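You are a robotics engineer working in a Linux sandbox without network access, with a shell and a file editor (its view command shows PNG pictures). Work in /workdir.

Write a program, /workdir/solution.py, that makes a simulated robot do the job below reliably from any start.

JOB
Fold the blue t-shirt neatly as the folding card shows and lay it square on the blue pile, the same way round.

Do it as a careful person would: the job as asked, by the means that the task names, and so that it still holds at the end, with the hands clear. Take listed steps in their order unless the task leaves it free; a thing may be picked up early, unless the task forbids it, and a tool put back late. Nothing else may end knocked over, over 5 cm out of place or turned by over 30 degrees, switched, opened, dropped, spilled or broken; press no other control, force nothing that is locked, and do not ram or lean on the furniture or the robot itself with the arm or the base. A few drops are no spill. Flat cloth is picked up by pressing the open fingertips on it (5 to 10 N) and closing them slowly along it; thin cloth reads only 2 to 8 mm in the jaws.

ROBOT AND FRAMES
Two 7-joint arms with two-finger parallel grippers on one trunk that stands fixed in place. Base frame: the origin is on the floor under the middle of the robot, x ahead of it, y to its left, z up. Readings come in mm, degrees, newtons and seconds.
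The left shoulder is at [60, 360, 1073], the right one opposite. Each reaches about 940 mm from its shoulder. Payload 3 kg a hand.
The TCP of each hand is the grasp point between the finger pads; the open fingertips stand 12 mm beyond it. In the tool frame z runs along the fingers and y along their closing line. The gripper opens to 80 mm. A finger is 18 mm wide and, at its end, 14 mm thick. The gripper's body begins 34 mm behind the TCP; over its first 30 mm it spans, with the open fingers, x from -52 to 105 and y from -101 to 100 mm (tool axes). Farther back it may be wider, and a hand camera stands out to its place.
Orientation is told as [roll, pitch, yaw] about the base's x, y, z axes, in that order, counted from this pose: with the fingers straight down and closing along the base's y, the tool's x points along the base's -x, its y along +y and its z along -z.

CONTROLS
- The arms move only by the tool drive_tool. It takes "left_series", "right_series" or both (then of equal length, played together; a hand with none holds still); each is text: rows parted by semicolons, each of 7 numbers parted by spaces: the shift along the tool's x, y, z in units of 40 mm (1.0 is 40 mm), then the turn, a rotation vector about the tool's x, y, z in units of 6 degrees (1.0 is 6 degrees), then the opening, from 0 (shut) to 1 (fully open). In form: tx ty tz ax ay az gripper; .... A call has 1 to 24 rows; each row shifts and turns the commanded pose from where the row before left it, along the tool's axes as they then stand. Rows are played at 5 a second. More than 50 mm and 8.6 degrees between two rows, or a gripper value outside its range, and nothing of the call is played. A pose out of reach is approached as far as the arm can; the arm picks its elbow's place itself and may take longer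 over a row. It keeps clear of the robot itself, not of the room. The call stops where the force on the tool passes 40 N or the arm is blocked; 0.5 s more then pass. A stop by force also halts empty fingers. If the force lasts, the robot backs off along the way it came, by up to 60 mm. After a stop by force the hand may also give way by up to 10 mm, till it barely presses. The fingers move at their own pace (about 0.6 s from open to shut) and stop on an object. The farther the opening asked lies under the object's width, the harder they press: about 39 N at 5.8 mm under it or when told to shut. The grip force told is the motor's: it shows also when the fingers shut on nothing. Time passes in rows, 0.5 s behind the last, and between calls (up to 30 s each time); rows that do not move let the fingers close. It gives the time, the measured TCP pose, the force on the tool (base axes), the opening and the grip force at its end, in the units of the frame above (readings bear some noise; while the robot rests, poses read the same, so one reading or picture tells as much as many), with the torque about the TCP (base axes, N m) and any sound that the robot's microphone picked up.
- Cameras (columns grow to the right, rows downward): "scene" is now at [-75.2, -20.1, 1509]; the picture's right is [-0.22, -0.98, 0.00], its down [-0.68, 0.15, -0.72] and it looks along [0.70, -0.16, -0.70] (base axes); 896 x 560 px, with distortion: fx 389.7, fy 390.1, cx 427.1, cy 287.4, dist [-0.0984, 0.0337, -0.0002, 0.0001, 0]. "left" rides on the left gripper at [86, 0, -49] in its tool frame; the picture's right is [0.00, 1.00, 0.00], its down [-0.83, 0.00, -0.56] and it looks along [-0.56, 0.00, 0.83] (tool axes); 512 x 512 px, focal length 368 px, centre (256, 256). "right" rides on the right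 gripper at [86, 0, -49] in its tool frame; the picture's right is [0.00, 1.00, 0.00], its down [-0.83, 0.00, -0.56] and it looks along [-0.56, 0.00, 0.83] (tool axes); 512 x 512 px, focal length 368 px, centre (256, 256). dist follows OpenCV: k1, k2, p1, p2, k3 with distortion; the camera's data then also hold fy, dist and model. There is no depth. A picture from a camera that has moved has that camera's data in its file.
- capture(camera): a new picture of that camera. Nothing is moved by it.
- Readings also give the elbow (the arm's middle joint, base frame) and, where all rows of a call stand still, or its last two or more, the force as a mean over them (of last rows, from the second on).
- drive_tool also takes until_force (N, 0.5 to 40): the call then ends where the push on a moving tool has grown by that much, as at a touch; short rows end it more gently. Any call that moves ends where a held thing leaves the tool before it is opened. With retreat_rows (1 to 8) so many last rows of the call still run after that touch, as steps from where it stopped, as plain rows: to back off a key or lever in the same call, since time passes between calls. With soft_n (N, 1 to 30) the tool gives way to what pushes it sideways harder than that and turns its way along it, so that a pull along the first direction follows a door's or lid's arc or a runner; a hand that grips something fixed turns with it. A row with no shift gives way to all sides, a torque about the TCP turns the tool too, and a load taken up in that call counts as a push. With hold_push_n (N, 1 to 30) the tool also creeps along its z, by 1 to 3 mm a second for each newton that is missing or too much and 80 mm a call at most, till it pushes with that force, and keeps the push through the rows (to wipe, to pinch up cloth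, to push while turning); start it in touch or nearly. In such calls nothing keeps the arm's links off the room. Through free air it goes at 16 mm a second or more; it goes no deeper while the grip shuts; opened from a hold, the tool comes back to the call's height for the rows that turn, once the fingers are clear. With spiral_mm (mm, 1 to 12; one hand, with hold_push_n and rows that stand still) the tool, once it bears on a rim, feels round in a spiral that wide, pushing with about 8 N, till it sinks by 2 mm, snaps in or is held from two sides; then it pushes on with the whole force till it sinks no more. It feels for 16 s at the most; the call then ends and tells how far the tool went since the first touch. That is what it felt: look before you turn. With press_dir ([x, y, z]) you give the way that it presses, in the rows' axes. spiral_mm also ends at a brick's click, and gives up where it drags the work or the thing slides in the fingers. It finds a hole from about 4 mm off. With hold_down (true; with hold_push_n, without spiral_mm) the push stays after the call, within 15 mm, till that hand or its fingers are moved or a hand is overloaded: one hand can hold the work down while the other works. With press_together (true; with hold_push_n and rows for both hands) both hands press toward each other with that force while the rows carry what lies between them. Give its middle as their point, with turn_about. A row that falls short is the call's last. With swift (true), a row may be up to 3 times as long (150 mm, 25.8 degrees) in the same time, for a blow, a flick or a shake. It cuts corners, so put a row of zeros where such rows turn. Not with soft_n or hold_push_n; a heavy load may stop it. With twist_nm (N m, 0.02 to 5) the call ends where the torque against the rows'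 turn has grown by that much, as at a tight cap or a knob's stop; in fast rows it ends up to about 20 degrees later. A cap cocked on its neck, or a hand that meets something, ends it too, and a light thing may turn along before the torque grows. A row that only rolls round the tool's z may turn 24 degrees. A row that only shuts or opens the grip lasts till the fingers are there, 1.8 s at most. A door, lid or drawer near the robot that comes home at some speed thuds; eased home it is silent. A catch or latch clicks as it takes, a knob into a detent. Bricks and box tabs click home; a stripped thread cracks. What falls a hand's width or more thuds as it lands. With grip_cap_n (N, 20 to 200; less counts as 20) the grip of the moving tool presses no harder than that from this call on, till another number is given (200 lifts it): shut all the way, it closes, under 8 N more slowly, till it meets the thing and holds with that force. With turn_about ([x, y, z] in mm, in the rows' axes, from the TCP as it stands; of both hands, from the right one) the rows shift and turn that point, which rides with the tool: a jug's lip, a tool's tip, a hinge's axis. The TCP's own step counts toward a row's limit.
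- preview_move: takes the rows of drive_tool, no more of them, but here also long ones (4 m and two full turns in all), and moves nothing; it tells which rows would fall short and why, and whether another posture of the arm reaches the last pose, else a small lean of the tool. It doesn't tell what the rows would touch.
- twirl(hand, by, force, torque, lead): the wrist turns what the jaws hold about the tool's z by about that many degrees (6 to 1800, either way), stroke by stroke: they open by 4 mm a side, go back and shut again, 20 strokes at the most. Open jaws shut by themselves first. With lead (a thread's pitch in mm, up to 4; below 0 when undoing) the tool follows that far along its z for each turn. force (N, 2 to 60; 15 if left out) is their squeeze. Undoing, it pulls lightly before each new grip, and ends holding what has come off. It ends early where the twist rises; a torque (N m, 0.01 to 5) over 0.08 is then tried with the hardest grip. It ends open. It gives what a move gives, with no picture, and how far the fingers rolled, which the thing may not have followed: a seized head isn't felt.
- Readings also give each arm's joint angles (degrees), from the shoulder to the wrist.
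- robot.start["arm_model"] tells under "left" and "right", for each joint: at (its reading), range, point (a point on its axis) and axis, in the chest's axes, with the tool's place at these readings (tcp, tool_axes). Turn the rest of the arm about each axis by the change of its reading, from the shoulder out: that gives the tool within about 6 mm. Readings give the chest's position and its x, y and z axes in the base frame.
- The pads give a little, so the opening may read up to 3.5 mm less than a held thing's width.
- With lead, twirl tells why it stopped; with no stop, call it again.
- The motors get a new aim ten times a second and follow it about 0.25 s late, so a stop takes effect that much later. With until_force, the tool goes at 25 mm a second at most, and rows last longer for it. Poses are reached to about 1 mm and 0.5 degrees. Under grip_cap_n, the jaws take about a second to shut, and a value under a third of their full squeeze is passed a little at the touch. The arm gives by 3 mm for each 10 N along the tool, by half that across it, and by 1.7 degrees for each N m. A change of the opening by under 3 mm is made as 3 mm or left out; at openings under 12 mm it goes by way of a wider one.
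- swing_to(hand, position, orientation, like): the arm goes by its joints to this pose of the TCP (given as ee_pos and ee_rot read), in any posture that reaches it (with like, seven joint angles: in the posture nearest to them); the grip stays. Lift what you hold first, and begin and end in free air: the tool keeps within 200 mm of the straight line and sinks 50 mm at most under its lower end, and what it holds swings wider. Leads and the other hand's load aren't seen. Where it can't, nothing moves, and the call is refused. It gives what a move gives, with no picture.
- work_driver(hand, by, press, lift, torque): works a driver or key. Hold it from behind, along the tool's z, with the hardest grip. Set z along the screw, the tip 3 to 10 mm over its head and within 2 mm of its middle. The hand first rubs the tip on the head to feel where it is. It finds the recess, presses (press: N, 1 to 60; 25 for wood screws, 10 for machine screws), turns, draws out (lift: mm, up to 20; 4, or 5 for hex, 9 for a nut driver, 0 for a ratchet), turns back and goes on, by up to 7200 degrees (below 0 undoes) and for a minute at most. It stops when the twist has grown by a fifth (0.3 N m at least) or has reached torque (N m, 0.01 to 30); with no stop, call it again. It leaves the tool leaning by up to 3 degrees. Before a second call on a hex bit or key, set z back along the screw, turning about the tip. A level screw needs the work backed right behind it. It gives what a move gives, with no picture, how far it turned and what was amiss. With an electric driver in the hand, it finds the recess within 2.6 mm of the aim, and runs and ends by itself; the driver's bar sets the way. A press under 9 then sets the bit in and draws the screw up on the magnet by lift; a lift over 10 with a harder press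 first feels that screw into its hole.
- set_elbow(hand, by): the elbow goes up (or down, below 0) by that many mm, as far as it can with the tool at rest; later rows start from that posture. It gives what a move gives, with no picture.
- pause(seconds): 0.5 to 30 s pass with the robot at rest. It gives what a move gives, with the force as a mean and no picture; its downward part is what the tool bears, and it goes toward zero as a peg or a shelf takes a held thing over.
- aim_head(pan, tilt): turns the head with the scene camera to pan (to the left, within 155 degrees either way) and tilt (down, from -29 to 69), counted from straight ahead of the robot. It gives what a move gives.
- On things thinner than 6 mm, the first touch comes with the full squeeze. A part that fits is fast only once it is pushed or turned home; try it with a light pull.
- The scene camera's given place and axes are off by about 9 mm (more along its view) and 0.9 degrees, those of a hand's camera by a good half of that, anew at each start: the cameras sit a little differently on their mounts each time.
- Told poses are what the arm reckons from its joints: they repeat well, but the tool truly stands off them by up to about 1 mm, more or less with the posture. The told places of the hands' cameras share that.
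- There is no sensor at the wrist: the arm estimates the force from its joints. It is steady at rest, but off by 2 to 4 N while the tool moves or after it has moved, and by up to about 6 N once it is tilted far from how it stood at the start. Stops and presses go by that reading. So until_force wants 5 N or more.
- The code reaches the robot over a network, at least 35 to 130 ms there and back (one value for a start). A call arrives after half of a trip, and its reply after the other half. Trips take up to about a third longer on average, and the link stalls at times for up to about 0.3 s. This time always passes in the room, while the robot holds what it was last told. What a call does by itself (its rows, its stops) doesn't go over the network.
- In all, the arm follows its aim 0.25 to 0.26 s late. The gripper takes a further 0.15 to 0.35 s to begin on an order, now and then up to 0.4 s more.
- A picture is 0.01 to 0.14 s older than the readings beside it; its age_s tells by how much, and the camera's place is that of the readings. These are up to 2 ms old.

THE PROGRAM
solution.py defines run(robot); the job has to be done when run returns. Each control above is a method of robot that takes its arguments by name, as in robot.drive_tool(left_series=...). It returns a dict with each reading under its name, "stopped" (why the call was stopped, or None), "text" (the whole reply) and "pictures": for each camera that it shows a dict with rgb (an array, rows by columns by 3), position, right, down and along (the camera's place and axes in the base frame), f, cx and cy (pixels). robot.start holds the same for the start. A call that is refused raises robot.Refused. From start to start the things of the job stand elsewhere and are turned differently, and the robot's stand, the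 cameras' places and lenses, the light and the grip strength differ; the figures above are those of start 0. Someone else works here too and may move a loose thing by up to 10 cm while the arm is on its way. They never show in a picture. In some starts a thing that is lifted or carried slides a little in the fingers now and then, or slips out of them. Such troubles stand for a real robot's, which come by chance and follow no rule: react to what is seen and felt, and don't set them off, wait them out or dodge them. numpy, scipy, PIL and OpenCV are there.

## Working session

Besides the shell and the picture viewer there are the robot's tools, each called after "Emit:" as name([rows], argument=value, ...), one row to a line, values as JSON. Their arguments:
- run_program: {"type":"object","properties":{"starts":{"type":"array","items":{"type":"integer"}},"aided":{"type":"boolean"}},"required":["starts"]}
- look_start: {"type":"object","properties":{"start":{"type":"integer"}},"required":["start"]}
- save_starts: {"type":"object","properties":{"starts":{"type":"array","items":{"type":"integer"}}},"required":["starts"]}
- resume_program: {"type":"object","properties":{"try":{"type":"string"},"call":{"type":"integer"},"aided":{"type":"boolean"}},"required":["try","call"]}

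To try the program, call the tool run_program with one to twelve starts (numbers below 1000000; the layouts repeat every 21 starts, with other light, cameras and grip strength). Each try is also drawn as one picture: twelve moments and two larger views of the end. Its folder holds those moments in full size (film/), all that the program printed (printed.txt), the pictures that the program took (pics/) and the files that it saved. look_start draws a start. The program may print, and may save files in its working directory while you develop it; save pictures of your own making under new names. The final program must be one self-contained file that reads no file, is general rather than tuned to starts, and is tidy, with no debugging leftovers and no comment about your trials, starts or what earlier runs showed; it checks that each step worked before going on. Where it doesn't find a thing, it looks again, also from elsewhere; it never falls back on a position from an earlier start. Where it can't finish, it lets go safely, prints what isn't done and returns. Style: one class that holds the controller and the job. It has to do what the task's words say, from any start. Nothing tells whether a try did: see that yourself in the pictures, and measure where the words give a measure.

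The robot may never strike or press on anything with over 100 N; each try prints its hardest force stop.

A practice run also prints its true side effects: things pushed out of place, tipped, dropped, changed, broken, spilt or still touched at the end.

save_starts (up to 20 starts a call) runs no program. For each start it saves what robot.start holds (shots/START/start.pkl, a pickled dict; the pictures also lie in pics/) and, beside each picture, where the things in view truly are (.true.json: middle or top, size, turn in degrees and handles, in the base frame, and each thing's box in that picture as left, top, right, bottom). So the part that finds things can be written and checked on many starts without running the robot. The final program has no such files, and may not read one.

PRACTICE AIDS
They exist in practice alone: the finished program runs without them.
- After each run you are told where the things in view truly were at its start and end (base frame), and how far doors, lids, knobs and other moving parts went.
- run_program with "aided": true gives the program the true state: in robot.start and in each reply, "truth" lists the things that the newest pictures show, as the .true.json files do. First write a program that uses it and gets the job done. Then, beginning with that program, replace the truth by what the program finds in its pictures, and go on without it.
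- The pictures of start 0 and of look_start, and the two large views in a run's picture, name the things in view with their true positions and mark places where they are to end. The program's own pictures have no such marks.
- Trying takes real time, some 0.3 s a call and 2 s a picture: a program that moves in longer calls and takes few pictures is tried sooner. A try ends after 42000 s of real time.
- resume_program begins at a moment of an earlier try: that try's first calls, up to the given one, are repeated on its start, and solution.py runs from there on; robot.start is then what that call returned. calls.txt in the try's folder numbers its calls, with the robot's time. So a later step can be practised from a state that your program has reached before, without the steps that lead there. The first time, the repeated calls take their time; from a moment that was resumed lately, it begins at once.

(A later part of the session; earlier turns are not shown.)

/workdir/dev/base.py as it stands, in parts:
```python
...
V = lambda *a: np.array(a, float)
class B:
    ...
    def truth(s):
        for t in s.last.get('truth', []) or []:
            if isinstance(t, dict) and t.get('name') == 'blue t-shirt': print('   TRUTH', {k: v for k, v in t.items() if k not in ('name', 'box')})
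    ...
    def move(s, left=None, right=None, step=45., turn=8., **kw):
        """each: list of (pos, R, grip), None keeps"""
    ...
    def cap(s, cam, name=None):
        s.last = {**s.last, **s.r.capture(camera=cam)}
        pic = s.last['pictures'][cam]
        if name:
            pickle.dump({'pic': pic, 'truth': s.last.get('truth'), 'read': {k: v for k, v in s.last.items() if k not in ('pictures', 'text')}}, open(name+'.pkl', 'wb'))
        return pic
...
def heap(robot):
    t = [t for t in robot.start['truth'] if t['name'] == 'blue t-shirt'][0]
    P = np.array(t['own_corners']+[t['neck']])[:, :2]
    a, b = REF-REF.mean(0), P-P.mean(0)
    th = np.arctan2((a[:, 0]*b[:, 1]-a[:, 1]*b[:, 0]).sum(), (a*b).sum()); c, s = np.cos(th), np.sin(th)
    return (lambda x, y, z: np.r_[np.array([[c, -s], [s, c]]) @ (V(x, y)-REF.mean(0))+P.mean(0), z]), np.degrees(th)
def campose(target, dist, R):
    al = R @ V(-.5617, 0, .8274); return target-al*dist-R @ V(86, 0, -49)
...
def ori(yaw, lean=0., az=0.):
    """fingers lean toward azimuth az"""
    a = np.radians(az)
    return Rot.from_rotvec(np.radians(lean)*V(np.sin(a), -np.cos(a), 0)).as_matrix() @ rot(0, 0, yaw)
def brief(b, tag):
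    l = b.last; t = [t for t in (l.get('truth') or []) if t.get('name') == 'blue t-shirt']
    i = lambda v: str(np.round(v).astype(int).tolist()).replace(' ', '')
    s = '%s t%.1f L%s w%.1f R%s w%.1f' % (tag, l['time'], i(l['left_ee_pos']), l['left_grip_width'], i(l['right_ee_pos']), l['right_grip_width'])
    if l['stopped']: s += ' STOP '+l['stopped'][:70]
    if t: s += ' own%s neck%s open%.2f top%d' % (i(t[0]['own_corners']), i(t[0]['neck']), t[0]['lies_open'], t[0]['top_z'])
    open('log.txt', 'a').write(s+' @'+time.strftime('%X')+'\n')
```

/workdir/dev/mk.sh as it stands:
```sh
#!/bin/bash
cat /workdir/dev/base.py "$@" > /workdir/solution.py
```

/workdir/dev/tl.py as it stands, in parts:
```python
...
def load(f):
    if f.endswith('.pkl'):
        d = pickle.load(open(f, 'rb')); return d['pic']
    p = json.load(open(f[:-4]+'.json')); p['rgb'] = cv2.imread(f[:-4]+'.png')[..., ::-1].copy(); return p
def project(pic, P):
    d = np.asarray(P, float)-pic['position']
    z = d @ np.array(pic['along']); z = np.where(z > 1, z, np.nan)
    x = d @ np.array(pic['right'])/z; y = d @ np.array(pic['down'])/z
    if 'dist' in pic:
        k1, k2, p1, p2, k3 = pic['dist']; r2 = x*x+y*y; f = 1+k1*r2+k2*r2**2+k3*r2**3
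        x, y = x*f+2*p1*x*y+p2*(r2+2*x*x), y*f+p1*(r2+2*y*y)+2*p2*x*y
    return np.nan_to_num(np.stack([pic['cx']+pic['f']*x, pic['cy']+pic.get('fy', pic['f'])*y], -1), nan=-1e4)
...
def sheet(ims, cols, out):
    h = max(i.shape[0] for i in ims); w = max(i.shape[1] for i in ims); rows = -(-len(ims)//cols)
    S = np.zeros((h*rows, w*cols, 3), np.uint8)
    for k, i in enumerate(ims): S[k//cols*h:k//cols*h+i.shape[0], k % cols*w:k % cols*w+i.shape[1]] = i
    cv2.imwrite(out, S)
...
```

View /workdir/pics/a.jpg

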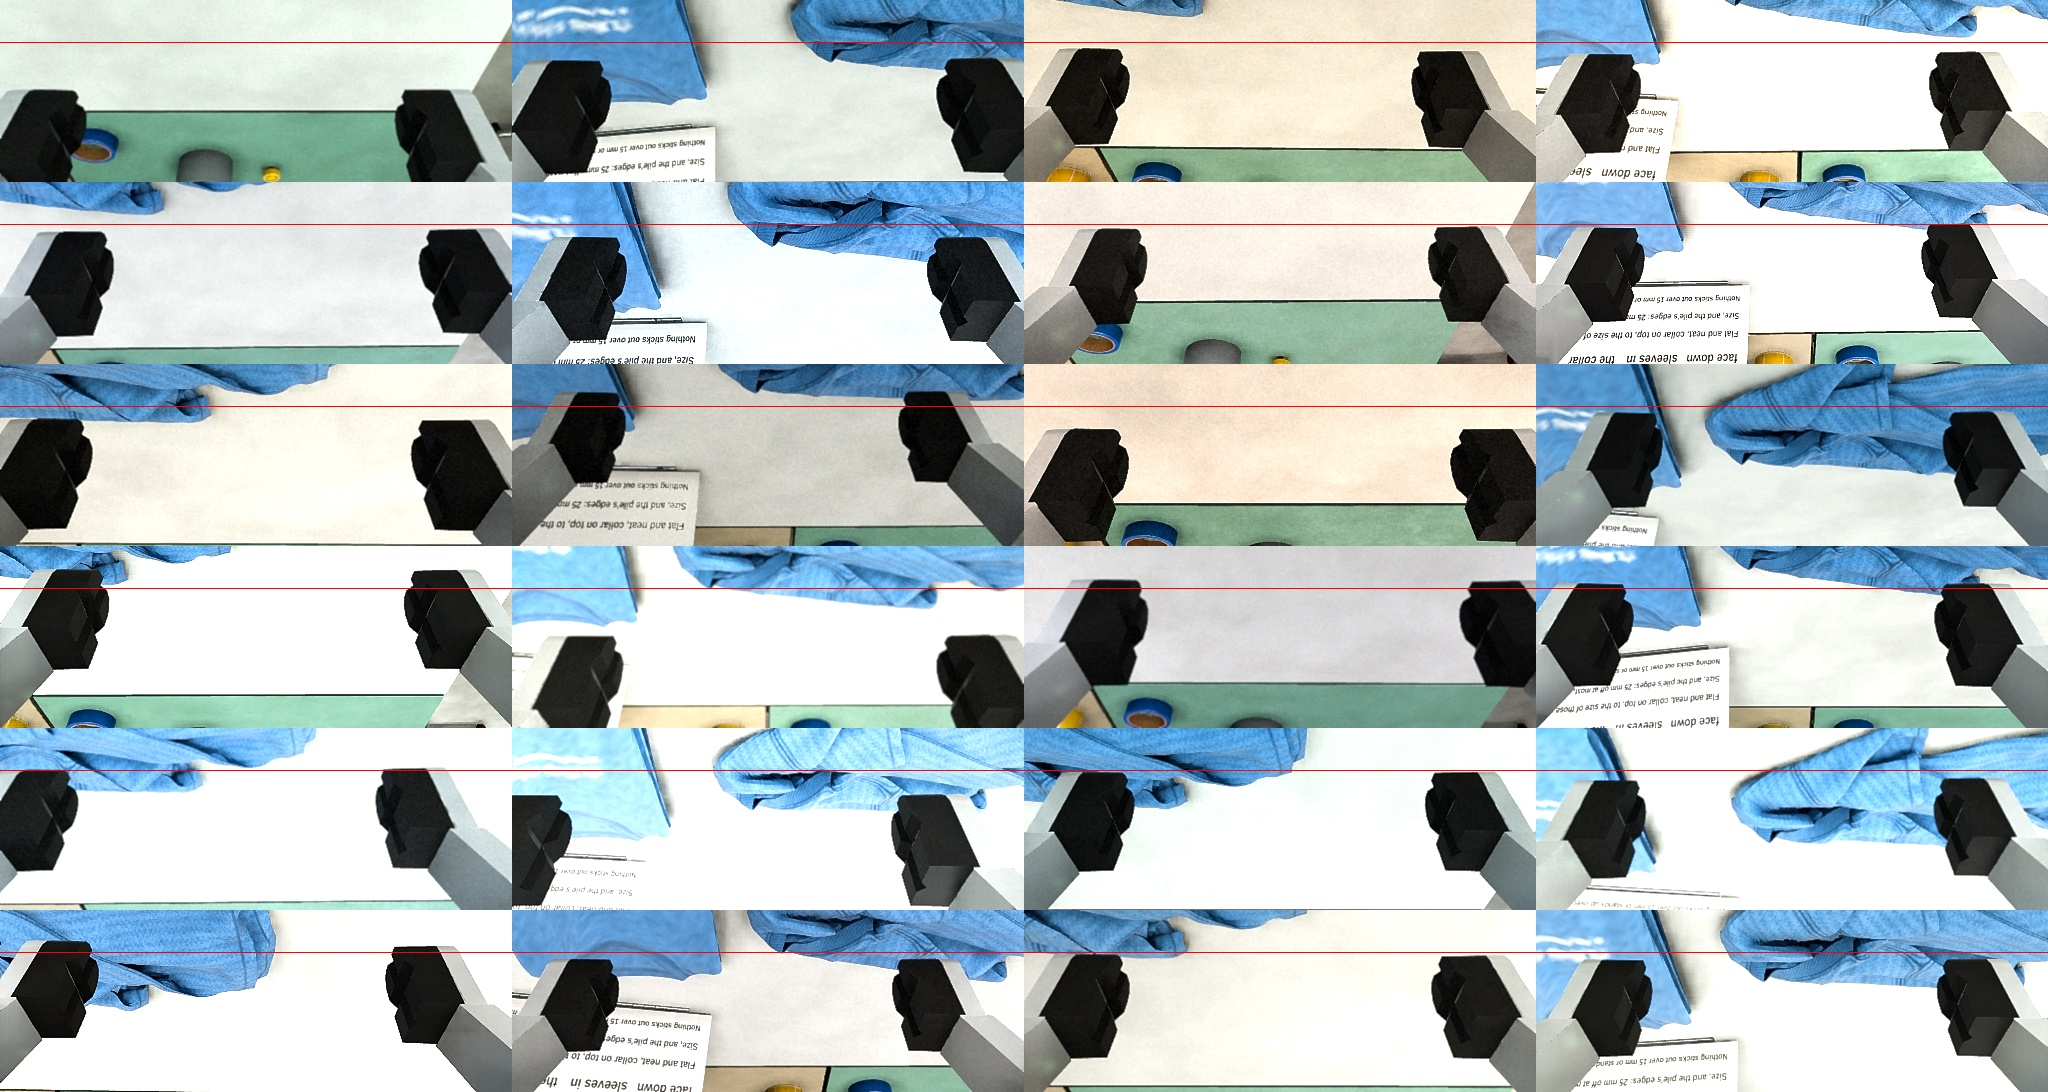

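```bash
cd /workdir
cat > dev/e6.py <<'EOF'
def run(robot):
    b = B(robot); T,th=heap(robot)
    b.move(left=(V(400,600,1100),),right=(V(400,-750,1100),),swift=True,step=140); b.cap('scene','sc')
    cl,cr=T(720,30,765),T(720,-300,765)
    for i,(yl,yr,lean) in enumerate(((0,0,12),(0,0,-22),(-80,-60,0),(60,80,0))):
        Rl,Rr=ori(yl,lean),ori(yr,lean)
        b.move(left=(campose(cl,270,Rl),Rl),right=(campose(cr,270,Rr),Rr),swift=True,step=140,turn=24); b.cap('left','l%d'%i); b.cap('right','r%d'%i); brief(b,'v')
    t=T(790,70,760); u=T(640,-210,750); Rl,Rr=ori(-90+th),ori(th)
    b.move(left=(campose(t,200,Rl),Rl),right=(campose(u,200,Rr),Rr),swift=True,step=140,turn=24); b.cap('left','l4'); b.cap('right','r4'); brief(b,'v')
    b.move(left=(V(600,200,1150),ori(0,0)),right=(V(620,-690,1150),ori(0,0)),swift=True,step=140,turn=24); b.cap('left','l5'); b.cap('right','r5'); brief(b,'v')
    pickle.dump(robot.start['truth'],open('truth.pkl','wb'))
EOF
dev/mk.sh dev/e6.py
```

```text
(no output)
```

Emit:
run_program(starts=[0,3,5,8,12,13,16,18], aided=true)

```text
start 0: the program ran to its end; ended at 18 s after 20 calls; force stops 0; side effects: none; picture: runs/010_start0/film.png
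truly, at the start (base frame, mm): blue t-shirt middle [755.0, -169.0, 755.0], its own corners (two of the hem, then the upper outer ends) [[814.0, 105.0, 755.0], [786.0, 92.0, 742.0], [859.0, -56.0, 771.0], [624.0, -208.0, 751.0]], the middle of its top edge [786.0, -319.0, 747.0], 32% lying open
truly, at the end (base frame, mm): blue t-shirt middle [755.0, -169.0, 755.0], its own corners (two of the hem, then the upper outer ends) [[814.0, 105.0, 755.0], [786.0, 92.0, 742.0], [859.0, -56.0, 771.0], [624.0, -208.0, 751.0]], the middle of its top edge [786.0, -319.0, 747.0], 32% lying open; folded blue t-shirt middle [767.0, -701.0, 769.0], turned -87.0 degrees; folded blue t-shirt middle [772.0, -706.0, 749.0], turned -89.0 degrees

start 3: the program ran to its end; ended at 16 s after 20 calls; force stops 0; side effects: none; picture: runs/010_start3/film.png
truly, at the start (base frame, mm): blue t-shirt middle [777.0, -188.0, 755.0], its own corners (two of the hem, then the upper outer ends) [[853.0, 82.0, 755.0], [824.0, 71.0, 742.0], [888.0, -82.0, 771.0], [644.0, -219.0, 751.0]], the middle of its top edge [799.0, -340.0, 747.0], 32% lying open
truly, at the end (base frame, mm): blue t-shirt middle [777.0, -188.0, 755.0], its own corners (two of the hem, then the upper outer ends) [[853.0, 82.0, 755.0], [824.0, 71.0, 742.0], [888.0, -82.0, 771.0], [644.0, -219.0, 751.0]], the middle of its top edge [799.0, -340.0, 747.0], 32% lying open; folded blue t-shirt middle [780.0, -671.0, 769.0], turned -89.0 degrees; folded blue t-shirt middle [786.0, -679.0, 749.0], turned -92.0 degrees

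start 5: the program ran to its end; ended at 16 s after 20 calls; force stops 0; side effects: none; picture: runs/010_start5/film.png
truly, at the start (base frame, mm): blue t-shirt middle [717.0, -244.0, 755.0], its own corners (two of the hem, then the upper outer ends) [[774.0, 31.0, 755.0], [746.0, 18.0, 742.0], [821.0, -130.0, 771.0], [587.0, -285.0, 751.0]], the middle of its top edge [749.0, -394.0, 747.0], 32% lying open
truly, at the end (base frame, mm): blue t-shirt middle [717.0, -244.0, 755.0], its own corners (two of the hem, then the upper outer ends) [[774.0, 31.0, 755.0], [746.0, 18.0, 742.0], [821.0, -130.0, 771.0], [587.0, -285.0, 751.0]], the middle of its top edge [749.0, -394.0, 747.0], 32% lying open; folded blue t-shirt middle [710.0, -704.0, 769.0], turned -89.0 degrees; folded blue t-shirt middle [716.0, -712.0, 749.0], turned -91.0 degrees

start 8: the program ran to its end; ended at 16 s after 20 calls; force stops 0; side effects: none; picture: runs/010_start8/film.png
truly, at the start (base frame, mm): blue t-shirt middle [745.0, -171.0, 755.0], its own corners (two of the hem, then the upper outer ends) [[782.0, 107.0, 755.0], [755.0, 92.0, 742.0], [840.0, -50.0, 771.0], [618.0, -221.0, 751.0]], the middle of its top edge [788.0, -318.0, 747.0], 32% lying open
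truly, at the end (base frame, mm): blue t-shirt middle [745.0, -171.0, 755.0], its own corners (two of the hem, then the upper outer ends) [[782.0, 107.0, 755.0], [755.0, 92.0, 742.0], [840.0, -50.0, 771.0], [618.0, -221.0, 751.0]], the middle of its top edge [788.0, -318.0, 747.0], 32% lying open; folded blue t-shirt middle [760.0, -654.0, 769.0], turned -89.0 degrees; folded blue t-shirt middle [766.0, -662.0, 749.0], turned -91.0 degrees

start 12: the program ran to its end; ended at 18 s after 20 calls; force stops 0; side effects: none; picture: runs/010_start12/film.png
truly, at the start (base frame, mm): blue t-shirt middle [719.0, -277.0, 755.0], its own corners (two of the hem, then the upper outer ends) [[798.0, -8.0, 755.0], [769.0, -19.0, 742.0], [831.0, -172.0, 771.0], [586.0, -307.0, 751.0]], the middle of its top edge [739.0, -429.0, 747.0], 32% lying open
truly, at the end (base frame, mm): blue t-shirt middle [719.0, -277.0, 755.0], its own corners (two of the hem, then the upper outer ends) [[798.0, -8.0, 755.0], [769.0, -19.0, 742.0], [831.0, -172.0, 771.0], [586.0, -307.0, 751.0]], the middle of its top edge [739.0, -429.0, 747.0], 32% lying open; folded blue t-shirt middle [720.0, -782.0, 769.0], turned -88.0 degrees; folded blue t-shirt middle [726.0, -788.0, 749.0], turned -90.0 degrees

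start 13: the program ran to its end; ended at 17 s after 20 calls; force stops 0; side effects: none; picture: runs/010_start13/film.png
truly, at the start (base frame, mm): blue t-shirt middle [755.0, -174.0, 755.0], its own corners (two of the hem, then the upper outer ends) [[794.0, 104.0, 755.0], [767.0, 89.0, 742.0], [851.0, -54.0, 771.0], [627.0, -223.0, 751.0]], the middle of its top edge [796.0, -321.0, 747.0], 31% lying open
truly, at the end (base frame, mm): blue t-shirt middle [755.0, -174.0, 755.0], its own corners (two of the hem, then the upper outer ends) [[794.0, 104.0, 755.0], [767.0, 89.0, 742.0], [851.0, -54.0, 771.0], [627.0, -223.0, 751.0]], the middle of its top edge [796.0, -321.0, 747.0], 31% lying open; folded blue t-shirt middle [759.0, -684.0, 769.0], turned -87.0 degrees; folded blue t-shirt middle [764.0, -690.0, 749.0], turned -90.0 degrees

start 16: the program ran to its end; ended at 17 s after 20 calls; force stops 0; side effects: none; picture: runs/010_start16/film.png
truly, at the start (base frame, mm): blue t-shirt middle [762.0, -154.0, 755.0], its own corners (two of the hem, then the upper outer ends) [[792.0, 125.0, 755.0], [765.0, 109.0, 742.0], [854.0, -31.0, 771.0], [636.0, -207.0, 751.0]], the middle of its top edge [809.0, -300.0, 747.0], 32% lying open; folded blue t-shirt middle [764.0, -671.0, 769.0], turned -87.0 degrees
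truly, at the end (base frame, mm): blue t-shirt middle [762.0, -154.0, 755.0], its own corners (two of the hem, then the upper outer ends) [[792.0, 125.0, 755.0], [765.0, 109.0, 742.0], [854.0, -31.0, 771.0], [636.0, -207.0, 751.0]], the middle of its top edge [809.0, -300.0, 747.0], 32% lying open; folded blue t-shirt middle [764.0, -671.0, 769.0], turned -87.0 degrees; folded blue t-shirt middle [769.0, -676.0, 749.0], turned -89.0 degrees

start 18: the program ran to its end; ended at 18 s after 20 calls; force stops 0; side effects: none; picture: runs/010_start18/film.png
truly, at the start (base frame, mm): blue t-shirt middle [682.0, -246.0, 755.0], its own corners (two of the hem, then the upper outer ends) [[780.0, 17.0, 755.0], [750.0, 8.0, 742.0], [801.0, -149.0, 771.0], [546.0, -266.0, 751.0]], the middle of its top edge [690.0, -399.0, 747.0], 32% lying open
truly, at the end (base frame, mm): blue t-shirt middle [682.0, -246.0, 755.0], its own corners (two of the hem, then the upper outer ends) [[780.0, 17.0, 755.0], [750.0, 8.0, 742.0], [801.0, -149.0, 771.0], [546.0, -266.0, 751.0]], the middle of its top edge [690.0, -399.0, 747.0], 32% lying open; folded blue t-shirt middle [751.0, -727.0, 769.0], turned -95.0 degrees; folded blue t-shirt middle [755.0, -741.0, 749.0], turned -97.0 degrees
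```

```bash
cd /workdir; cut -c1-70 runs/010_start12/log.txt; python3 dev/g.py 010_start12,010_start18 1,3,5,7,9,11,2,4,6,8,10,12 6 300
```

```text
v t4.5 L[600,-73,915] w79.9 R[575,-406,919] w79.9 own[[798,-8,755],[76
v t7.2 L[677,-76,941] w79.9 R[680,-406,952] w79.9 own[[798,-8,755],[76
v t9.1 L[687,-11,940] w79.9 R[642,-348,940] w79.9 own[[798,-8,755],[76
v t11.3 L[667,-134,939] w79.9 R[664,-470,940] w79.9 own[[798,-8,755],[
v t13.9 L[774,-15,877] w79.9 R[577,-308,866] w79.9 own[[798,-8,755],[7
v t17.3 L[600,198,1151] w79.9 R[619,-690,1149] w79.9 own[[798,-8,755],
```

View /workdir/pics/a.jpg

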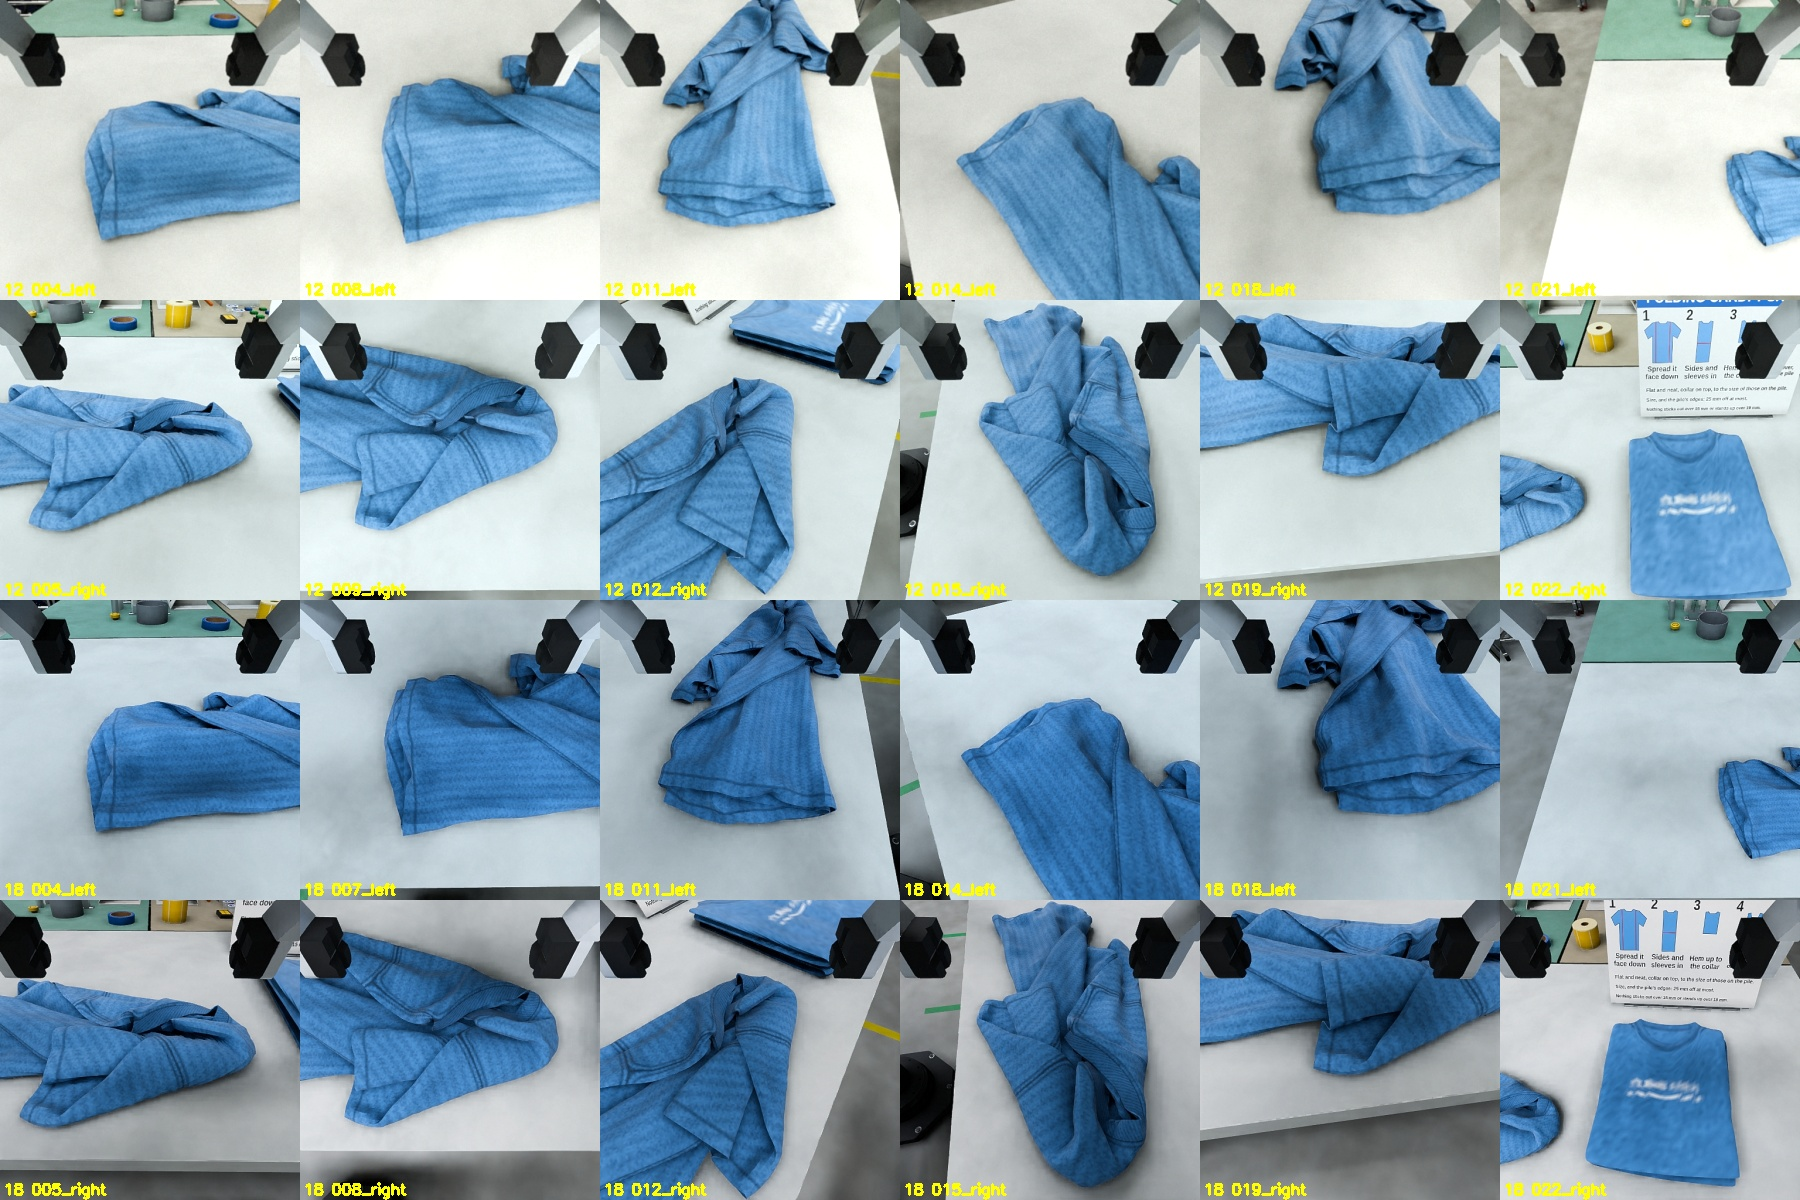

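```bash
cd /workdir/dev; cat > cal.py <<'EOF'
from tl import *
from scipy.spatial.transform import Rotation
from scipy.optimize import least_squares
def corrected(pic, fix):
    axes = np.array([pic['right'], pic['down'], pic['along']], float)
    turned = Rotation.from_rotvec(fix[3:], degrees=True).as_matrix() @ axes
    return {**pic, 'position': pic['position'] + fix[:3] @ axes, 'right': turned[0], 'down': turned[1], 'along': turned[2]}
def rays(pic, px):
    d = np.c_[(px - [pic['cx'], pic['cy']]) / pic['f'], np.ones(len(px))] @ np.array([pic['right'], pic['down'], pic['along']])
    return d / np.linalg.norm(d, axis=1, keepdims=True)
def blueness(rgb):
    c = cv2.GaussianBlur(rgb.astype(np.float32), (0, 0), .8)
    return (c[..., 2] - c[..., 0]) / (c[..., 2] + c[..., 0] + 25)
def calibrate(pics, centre):
    half, patch, search = 170, 14, 34
    grid = np.stack([*np.meshgrid(centre[0] + np.arange(-half, half), centre[1] + np.arange(-half, half), indexing='ij'), np.full((2*half, 2*half), centre[2])], -1)
    maps = [project(p, grid).astype(np.float32) for p in pics]
    tops = []
    for p, m in zip(pics, maps):
        g = cv2.remap(np.log(p['rgb'].sum(2, dtype=np.float32) + 30), m, None, cv2.INTER_LINEAR)
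        g = cv2.GaussianBlur(g, (0, 0), .9); g -= cv2.GaussianBlur(g, (0, 0), 4)
        tops.append(g / np.sqrt(cv2.GaussianBlur(g*g, (0, 0), 5) + 1e-5))
    cloth = cv2.remap(blueness(pics[0]['rgb']), maps[0], None, cv2.INTER_LINEAR) > .22
    tracks = []
    edge = patch + search
    for i in range(edge, 2*half - edge, 9):
        for j in range(edge, 2*half - edge, 9):
            if not cloth[i-8:i+9, j-8:j+9].all(): continue
            seen = [maps[0][i, j]]
            for t, m in zip(tops[1:], maps[1:]):
                s = cv2.matchTemplate(t[i-edge:i+edge+1, j-edge:j+edge+1], tops[0][i-patch:i+patch+1, j-patch:j+patch+1], cv2.TM_CCOEFF_NORMED)
                a, b = np.unravel_index(s.argmax(), s.shape); best = s[a, b]
                px = [np.nan, np.nan]
                if 0 < a < 2*search and 0 < b < 2*search:
                    da = (s[a+1, b] - s[a-1, b]) / (2 * (2*best - s[a+1, b] - s[a-1, b])); db = (s[a, b+1] - s[a, b-1]) / (2 * (2*best - s[a, b+1] - s[a, b-1]))
                    s[max(a-3, 0):a+4, max(b-3, 0):b+4] = 0
                    if best > .45 and s.max() < .8*best:
                        at = (float(j+b+db-search), float(i+a+da-search))
                        px = [cv2.getRectSubPix(np.ascontiguousarray(m[..., k]), (1, 1), at)[0, 0] for k in (0, 1)]
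                seen.append(px)
            tracks.append(seen)
    tracks = np.array(tracks, float); ok = np.isfinite(tracks[..., 0]); keep = ok.sum(1) >= 3
    tracks, ok = np.nan_to_num(tracks[keep]), ok[keep]
    def gaps(fix, pts=False):
        cams = [corrected(p, fix) for p in pics]
        o = np.array([c['position'] for c in cams]); d = np.stack([rays(c, tracks[:, k]) for k, c in enumerate(cams)], 1)
        across = (np.eye(3) - d[..., :, None]*d[..., None, :]) * ok[..., None, None]
        P = np.linalg.solve(across.sum(1), np.einsum('nkij,kj->ni', across, o)[..., None])[..., 0]
        g = np.einsum('nkij,nkj->nki', across, P[:, None] - o)[ok]
        return (P, g) if pts else np.r_[g.ravel()/.5, fix/[5, 5, 5, .5, .5, .5]]
    fit = least_squares(gaps, np.zeros(6), loss='soft_l1'); fit = least_squares(gaps, fit.x, loss='cauchy')
    P, g = gaps(fit.x, True)
    return fit.x, ok.sum(0), np.median(np.linalg.norm(g, axis=1)), P
if __name__ == '__main__':
    import time; ims=[]; fixes={}
    for d in sorted(glob.glob('../runs/010_*')):
        tr=[t for t in pickle.load(open(d+'/truth.pkl','rb')) if t['name']=='blue t-shirt'][0]
        for h in 'lr':
            pics=[load(f'{d}/{h}{i}.pkl') for i in (1,0,2,3)]; p=pics[0]
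            c=np.array(p['position'])+np.array(p['along'])*270; t0=time.time()
            fix,n,res,P=calibrate(pics,c); fixes[d[-7:].split('t')[-1],h]=fix
            print(d[-8:],h,fix.round(2),n,res.round(2),P[:,2].min().round(),np.median(P[:,2]).round(),round(time.time()-t0,1))
            q=corrected(load(f'{d}/{h}4.pkl'),fix); im=q['rgb'][...,::-1].copy()
            uv=project(q,np.array(tr['own_corners'])); u=uv[0 if h=='l' else 3]
            im=cv2.resize(im,None,fx=2,fy=2)
            for w in uv: cv2.circle(im,(int(w[0]*2),int(w[1]*2)),3,(0,0,255),-1)
            ims.append(cv2.getRectSubPix(im,(220,220),(u[0]*2,u[1]*2))[::-1,::-1])
    sheet(ims[::2]+ims[1::2],8,'../pics/a.jpg'); pickle.dump(fixes,open('fix010.pkl','wb'))
EOF
python3 cal.py
```

```text
0_start0 l [ 2.4500e+00 -3.9800e+00  1.1906e+02 -8.0000e-02 -1.1000e-01 -3.0000e-02] [74 51 65 69] 0.17 755.0 766.0 0.2
0_start0 r [ 4.1000e-01 -2.5600e+00  2.4254e+02  1.5000e-01  3.0000e-02 -7.0000e-02] [96 61 86 78] 0.26 757.0 761.0 0.3
_start12 l [-3.08  4.04  2.27 -0.56 -0.27 -0.15] [64 51 44 56] 0.34 743.0 771.0 0.2
_start12 r [ 0.43 -0.23 45.58  0.2  -0.08 -0.42] [77 47 66 67] 0.26 747.0 769.0 0.2
_start13 l [ 4.76  1.12 -0.22 -0.33 -0.58  0.44] [69 44 53 68] 0.12 749.0 766.0 0.2
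_start13 r [ 0.13 -3.29 70.12 -0.46 -0.42 -0.74] [78 50 71 66] 0.27 750.0 769.0 0.3
_start16 l [-3.060e+00 -6.100e-01  8.284e+01 -4.000e-02  2.500e-01 -6.000e-02] [85 51 69 82] 0.16 753.0 768.0 0.2
_start16 r [ 7.9000e-01 -1.0700e+00  2.6983e+02 -5.0000e-02  6.2710e+01 -3.0000e-02] [58 43 48 49] 0.33 762.0 763.0 0.3
_start18 l [ 1.8  -2.38 56.06  0.43 -0.12 -0.  ] [79 51 68 71] 0.31 753.0 771.0 0.2
_start18 r [-3.73  1.34 46.1  -0.09 -0.13 -0.16] [82 46 73 75] 0.24 746.0 770.0 0.3
0_start3 l [-3.08 -0.07  8.25  0.09 -0.33  0.11] [95 65 74 91] 0.1 749.0 767.0 0.2
0_start3 r [ 1.58  0.4  21.33 -0.08 -0.38 -0.72] [78 48 71 63] 0.27 746.0 770.0 0.2
0_start5 l [-9.400e-01 -2.000e-02  8.088e+01  5.300e-01  2.900e-01 -6.600e-01] [84 58 70 73] 0.22 753.0 766.0 0.2
0_start5 r [ 5.0000e-02 -1.9500e+00  2.6223e+02 -1.0000e-02 -5.0000e-02  7.0000e-02] [80 53 72 67] 0.21 761.0 762.0 0.3
0_start8 l [ 4.8800e+00 -2.8000e-01  1.5296e+02  2.6000e-01  2.0000e-02 -1.0700e+00] [79 40 64 75] 0.09 754.0 762.0 0.2
0_start8 r [  8.46  -2.22 105.82   0.41   0.86  -3.03] [89 59 80 77] 0.56 750.0 767.0 0.3
```

View /workdir/pics/a.jpg

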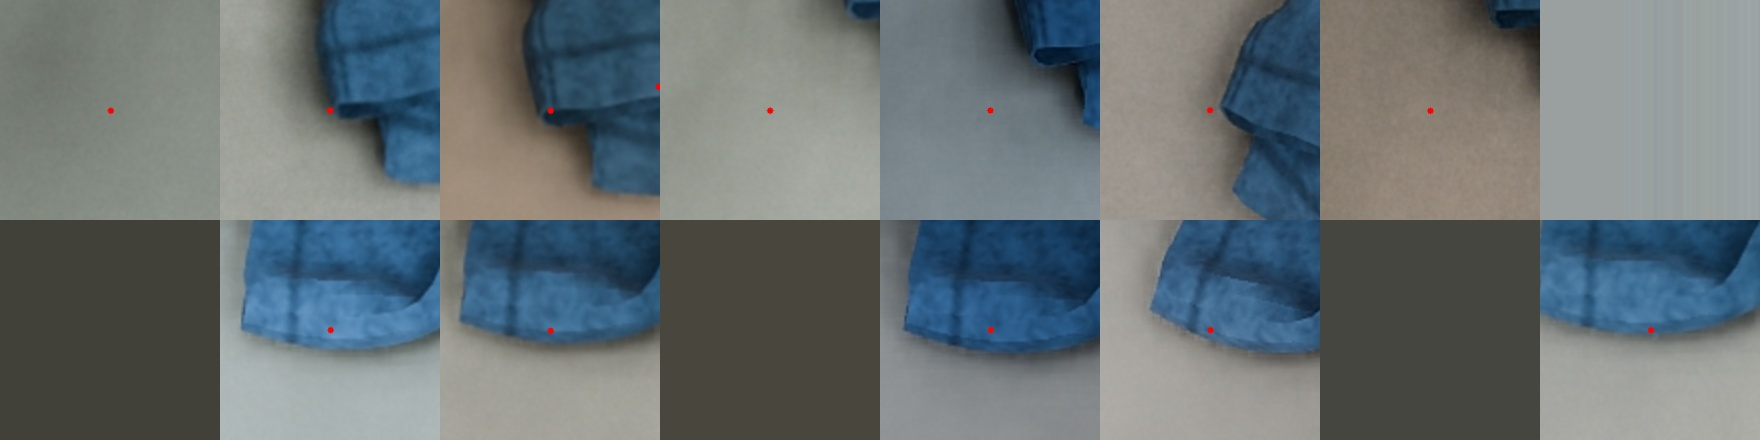

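```bash
cd /workdir/dev; python3 - <<'EOF'
s=open('cal.py').read()
s=s.replace("g = np.einsum('nkij,nkj->nki', across, P[:, None] - o)[ok]","v = P[:, None] - o\n        g = (np.einsum('nkij,nkj->nki', across, v) / np.linalg.norm(v, axis=2, keepdims=True))[ok] * pics[0]['f']")
s=s.replace("np.r_[g.ravel()/.5, fix/[5, 5, 5, .5, .5, .5]]","np.r_[(g / (1 + (g*g).sum(1, keepdims=True)) ** .4).ravel()/.7, fix/[5, 5, 5, .5, .5, .5]]")
s=s.replace("fit = least_squares(gaps, np.zeros(6), loss='soft_l1'); fit = least_squares(gaps, fit.x, loss='cauchy')","fit = least_squares(gaps, np.zeros(6))")
s=s.replace("(1,0,2,3)","(1,0,2,3,4)").replace("import time;","import time; np.set_printoptions(suppress=True);")
open('cal.py','w').write(s)
EOF
python3 cal.py
```

```text
0_start0 l [ 4.12 -8.04  6.62  0.13 -0.18 -0.05] [76 51 65 71 24] 0.33 710.0 766.0 0.3
0_start0 r [-0.8   1.87 11.06 -0.18  0.2  -0.16] [102  64  87  80  21] 0.42 743.0 772.0 0.3
_start12 l [-3.35  3.92 -2.99 -0.54 -0.33 -0.06] [69 54 46 56 13] 0.43 743.0 768.0 0.3
_start12 r [ 0.77  0.51 -1.    0.22 -0.05 -0.36] [85 50 69 69 24] 0.35 745.0 771.0 0.3
_start13 l [ 4.67  1.25 -0.86 -0.36 -0.61  0.46] [72 44 54 70 22] 0.17 749.0 766.0 0.2
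_start13 r [-0.08 -4.46  3.41 -0.44 -0.48 -0.16] [90 56 73 70 24] 0.36 745.0 771.0 0.3
_start16 l [-4.18  0.78  7.47 -0.3   0.4  -0.31] [91 52 72 84 29] 0.45 748.0 769.0 0.3
_start16 r [-1.99  1.03 -8.81 -0.17 -0.21 -0.03] [66 47 50 51 20] 0.75 748.0 772.0 0.3
_start18 l [ 1.57 -2.28 -4.92  0.33 -0.31  0.12] [86 52 71 74 27] 0.51 750.0 768.0 0.3
_start18 r [-4.57  2.31  5.81 -0.11 -0.12  0.08] [90 48 74 80 25] 0.31 740.0 772.0 0.3
0_start3 l [-2.12 -0.26 -4.18  0.13 -0.09 -0.42] [105  67  80  93  65] 0.17 748.0 766.0 0.3
0_start3 r [ 1.91  0.29 -3.95 -0.05 -0.37 -0.65] [100  64  74  66  58] 0.33 745.0 771.0 0.3
0_start5 l [-1.82  0.06  8.53  0.59  0.12 -0.16] [91 58 75 75 27] 0.28 749.0 767.0 0.3
0_start5 r [-2.93 -0.89 -1.79  0.26 -0.11 -0.2 ] [86 56 73 69 22] 0.4 744.0 771.0 0.3
0_start8 l [ 7.25  3.32  2.15  0.43 -0.45 -0.28] [90 42 70 78 29] 0.52 749.0 767.0 0.3
0_start8 r [ 9.31 -2.56 12.25  0.55  0.01 -0.57] [96 64 80 79 23] 0.9 745.0 770.0 0.4
```

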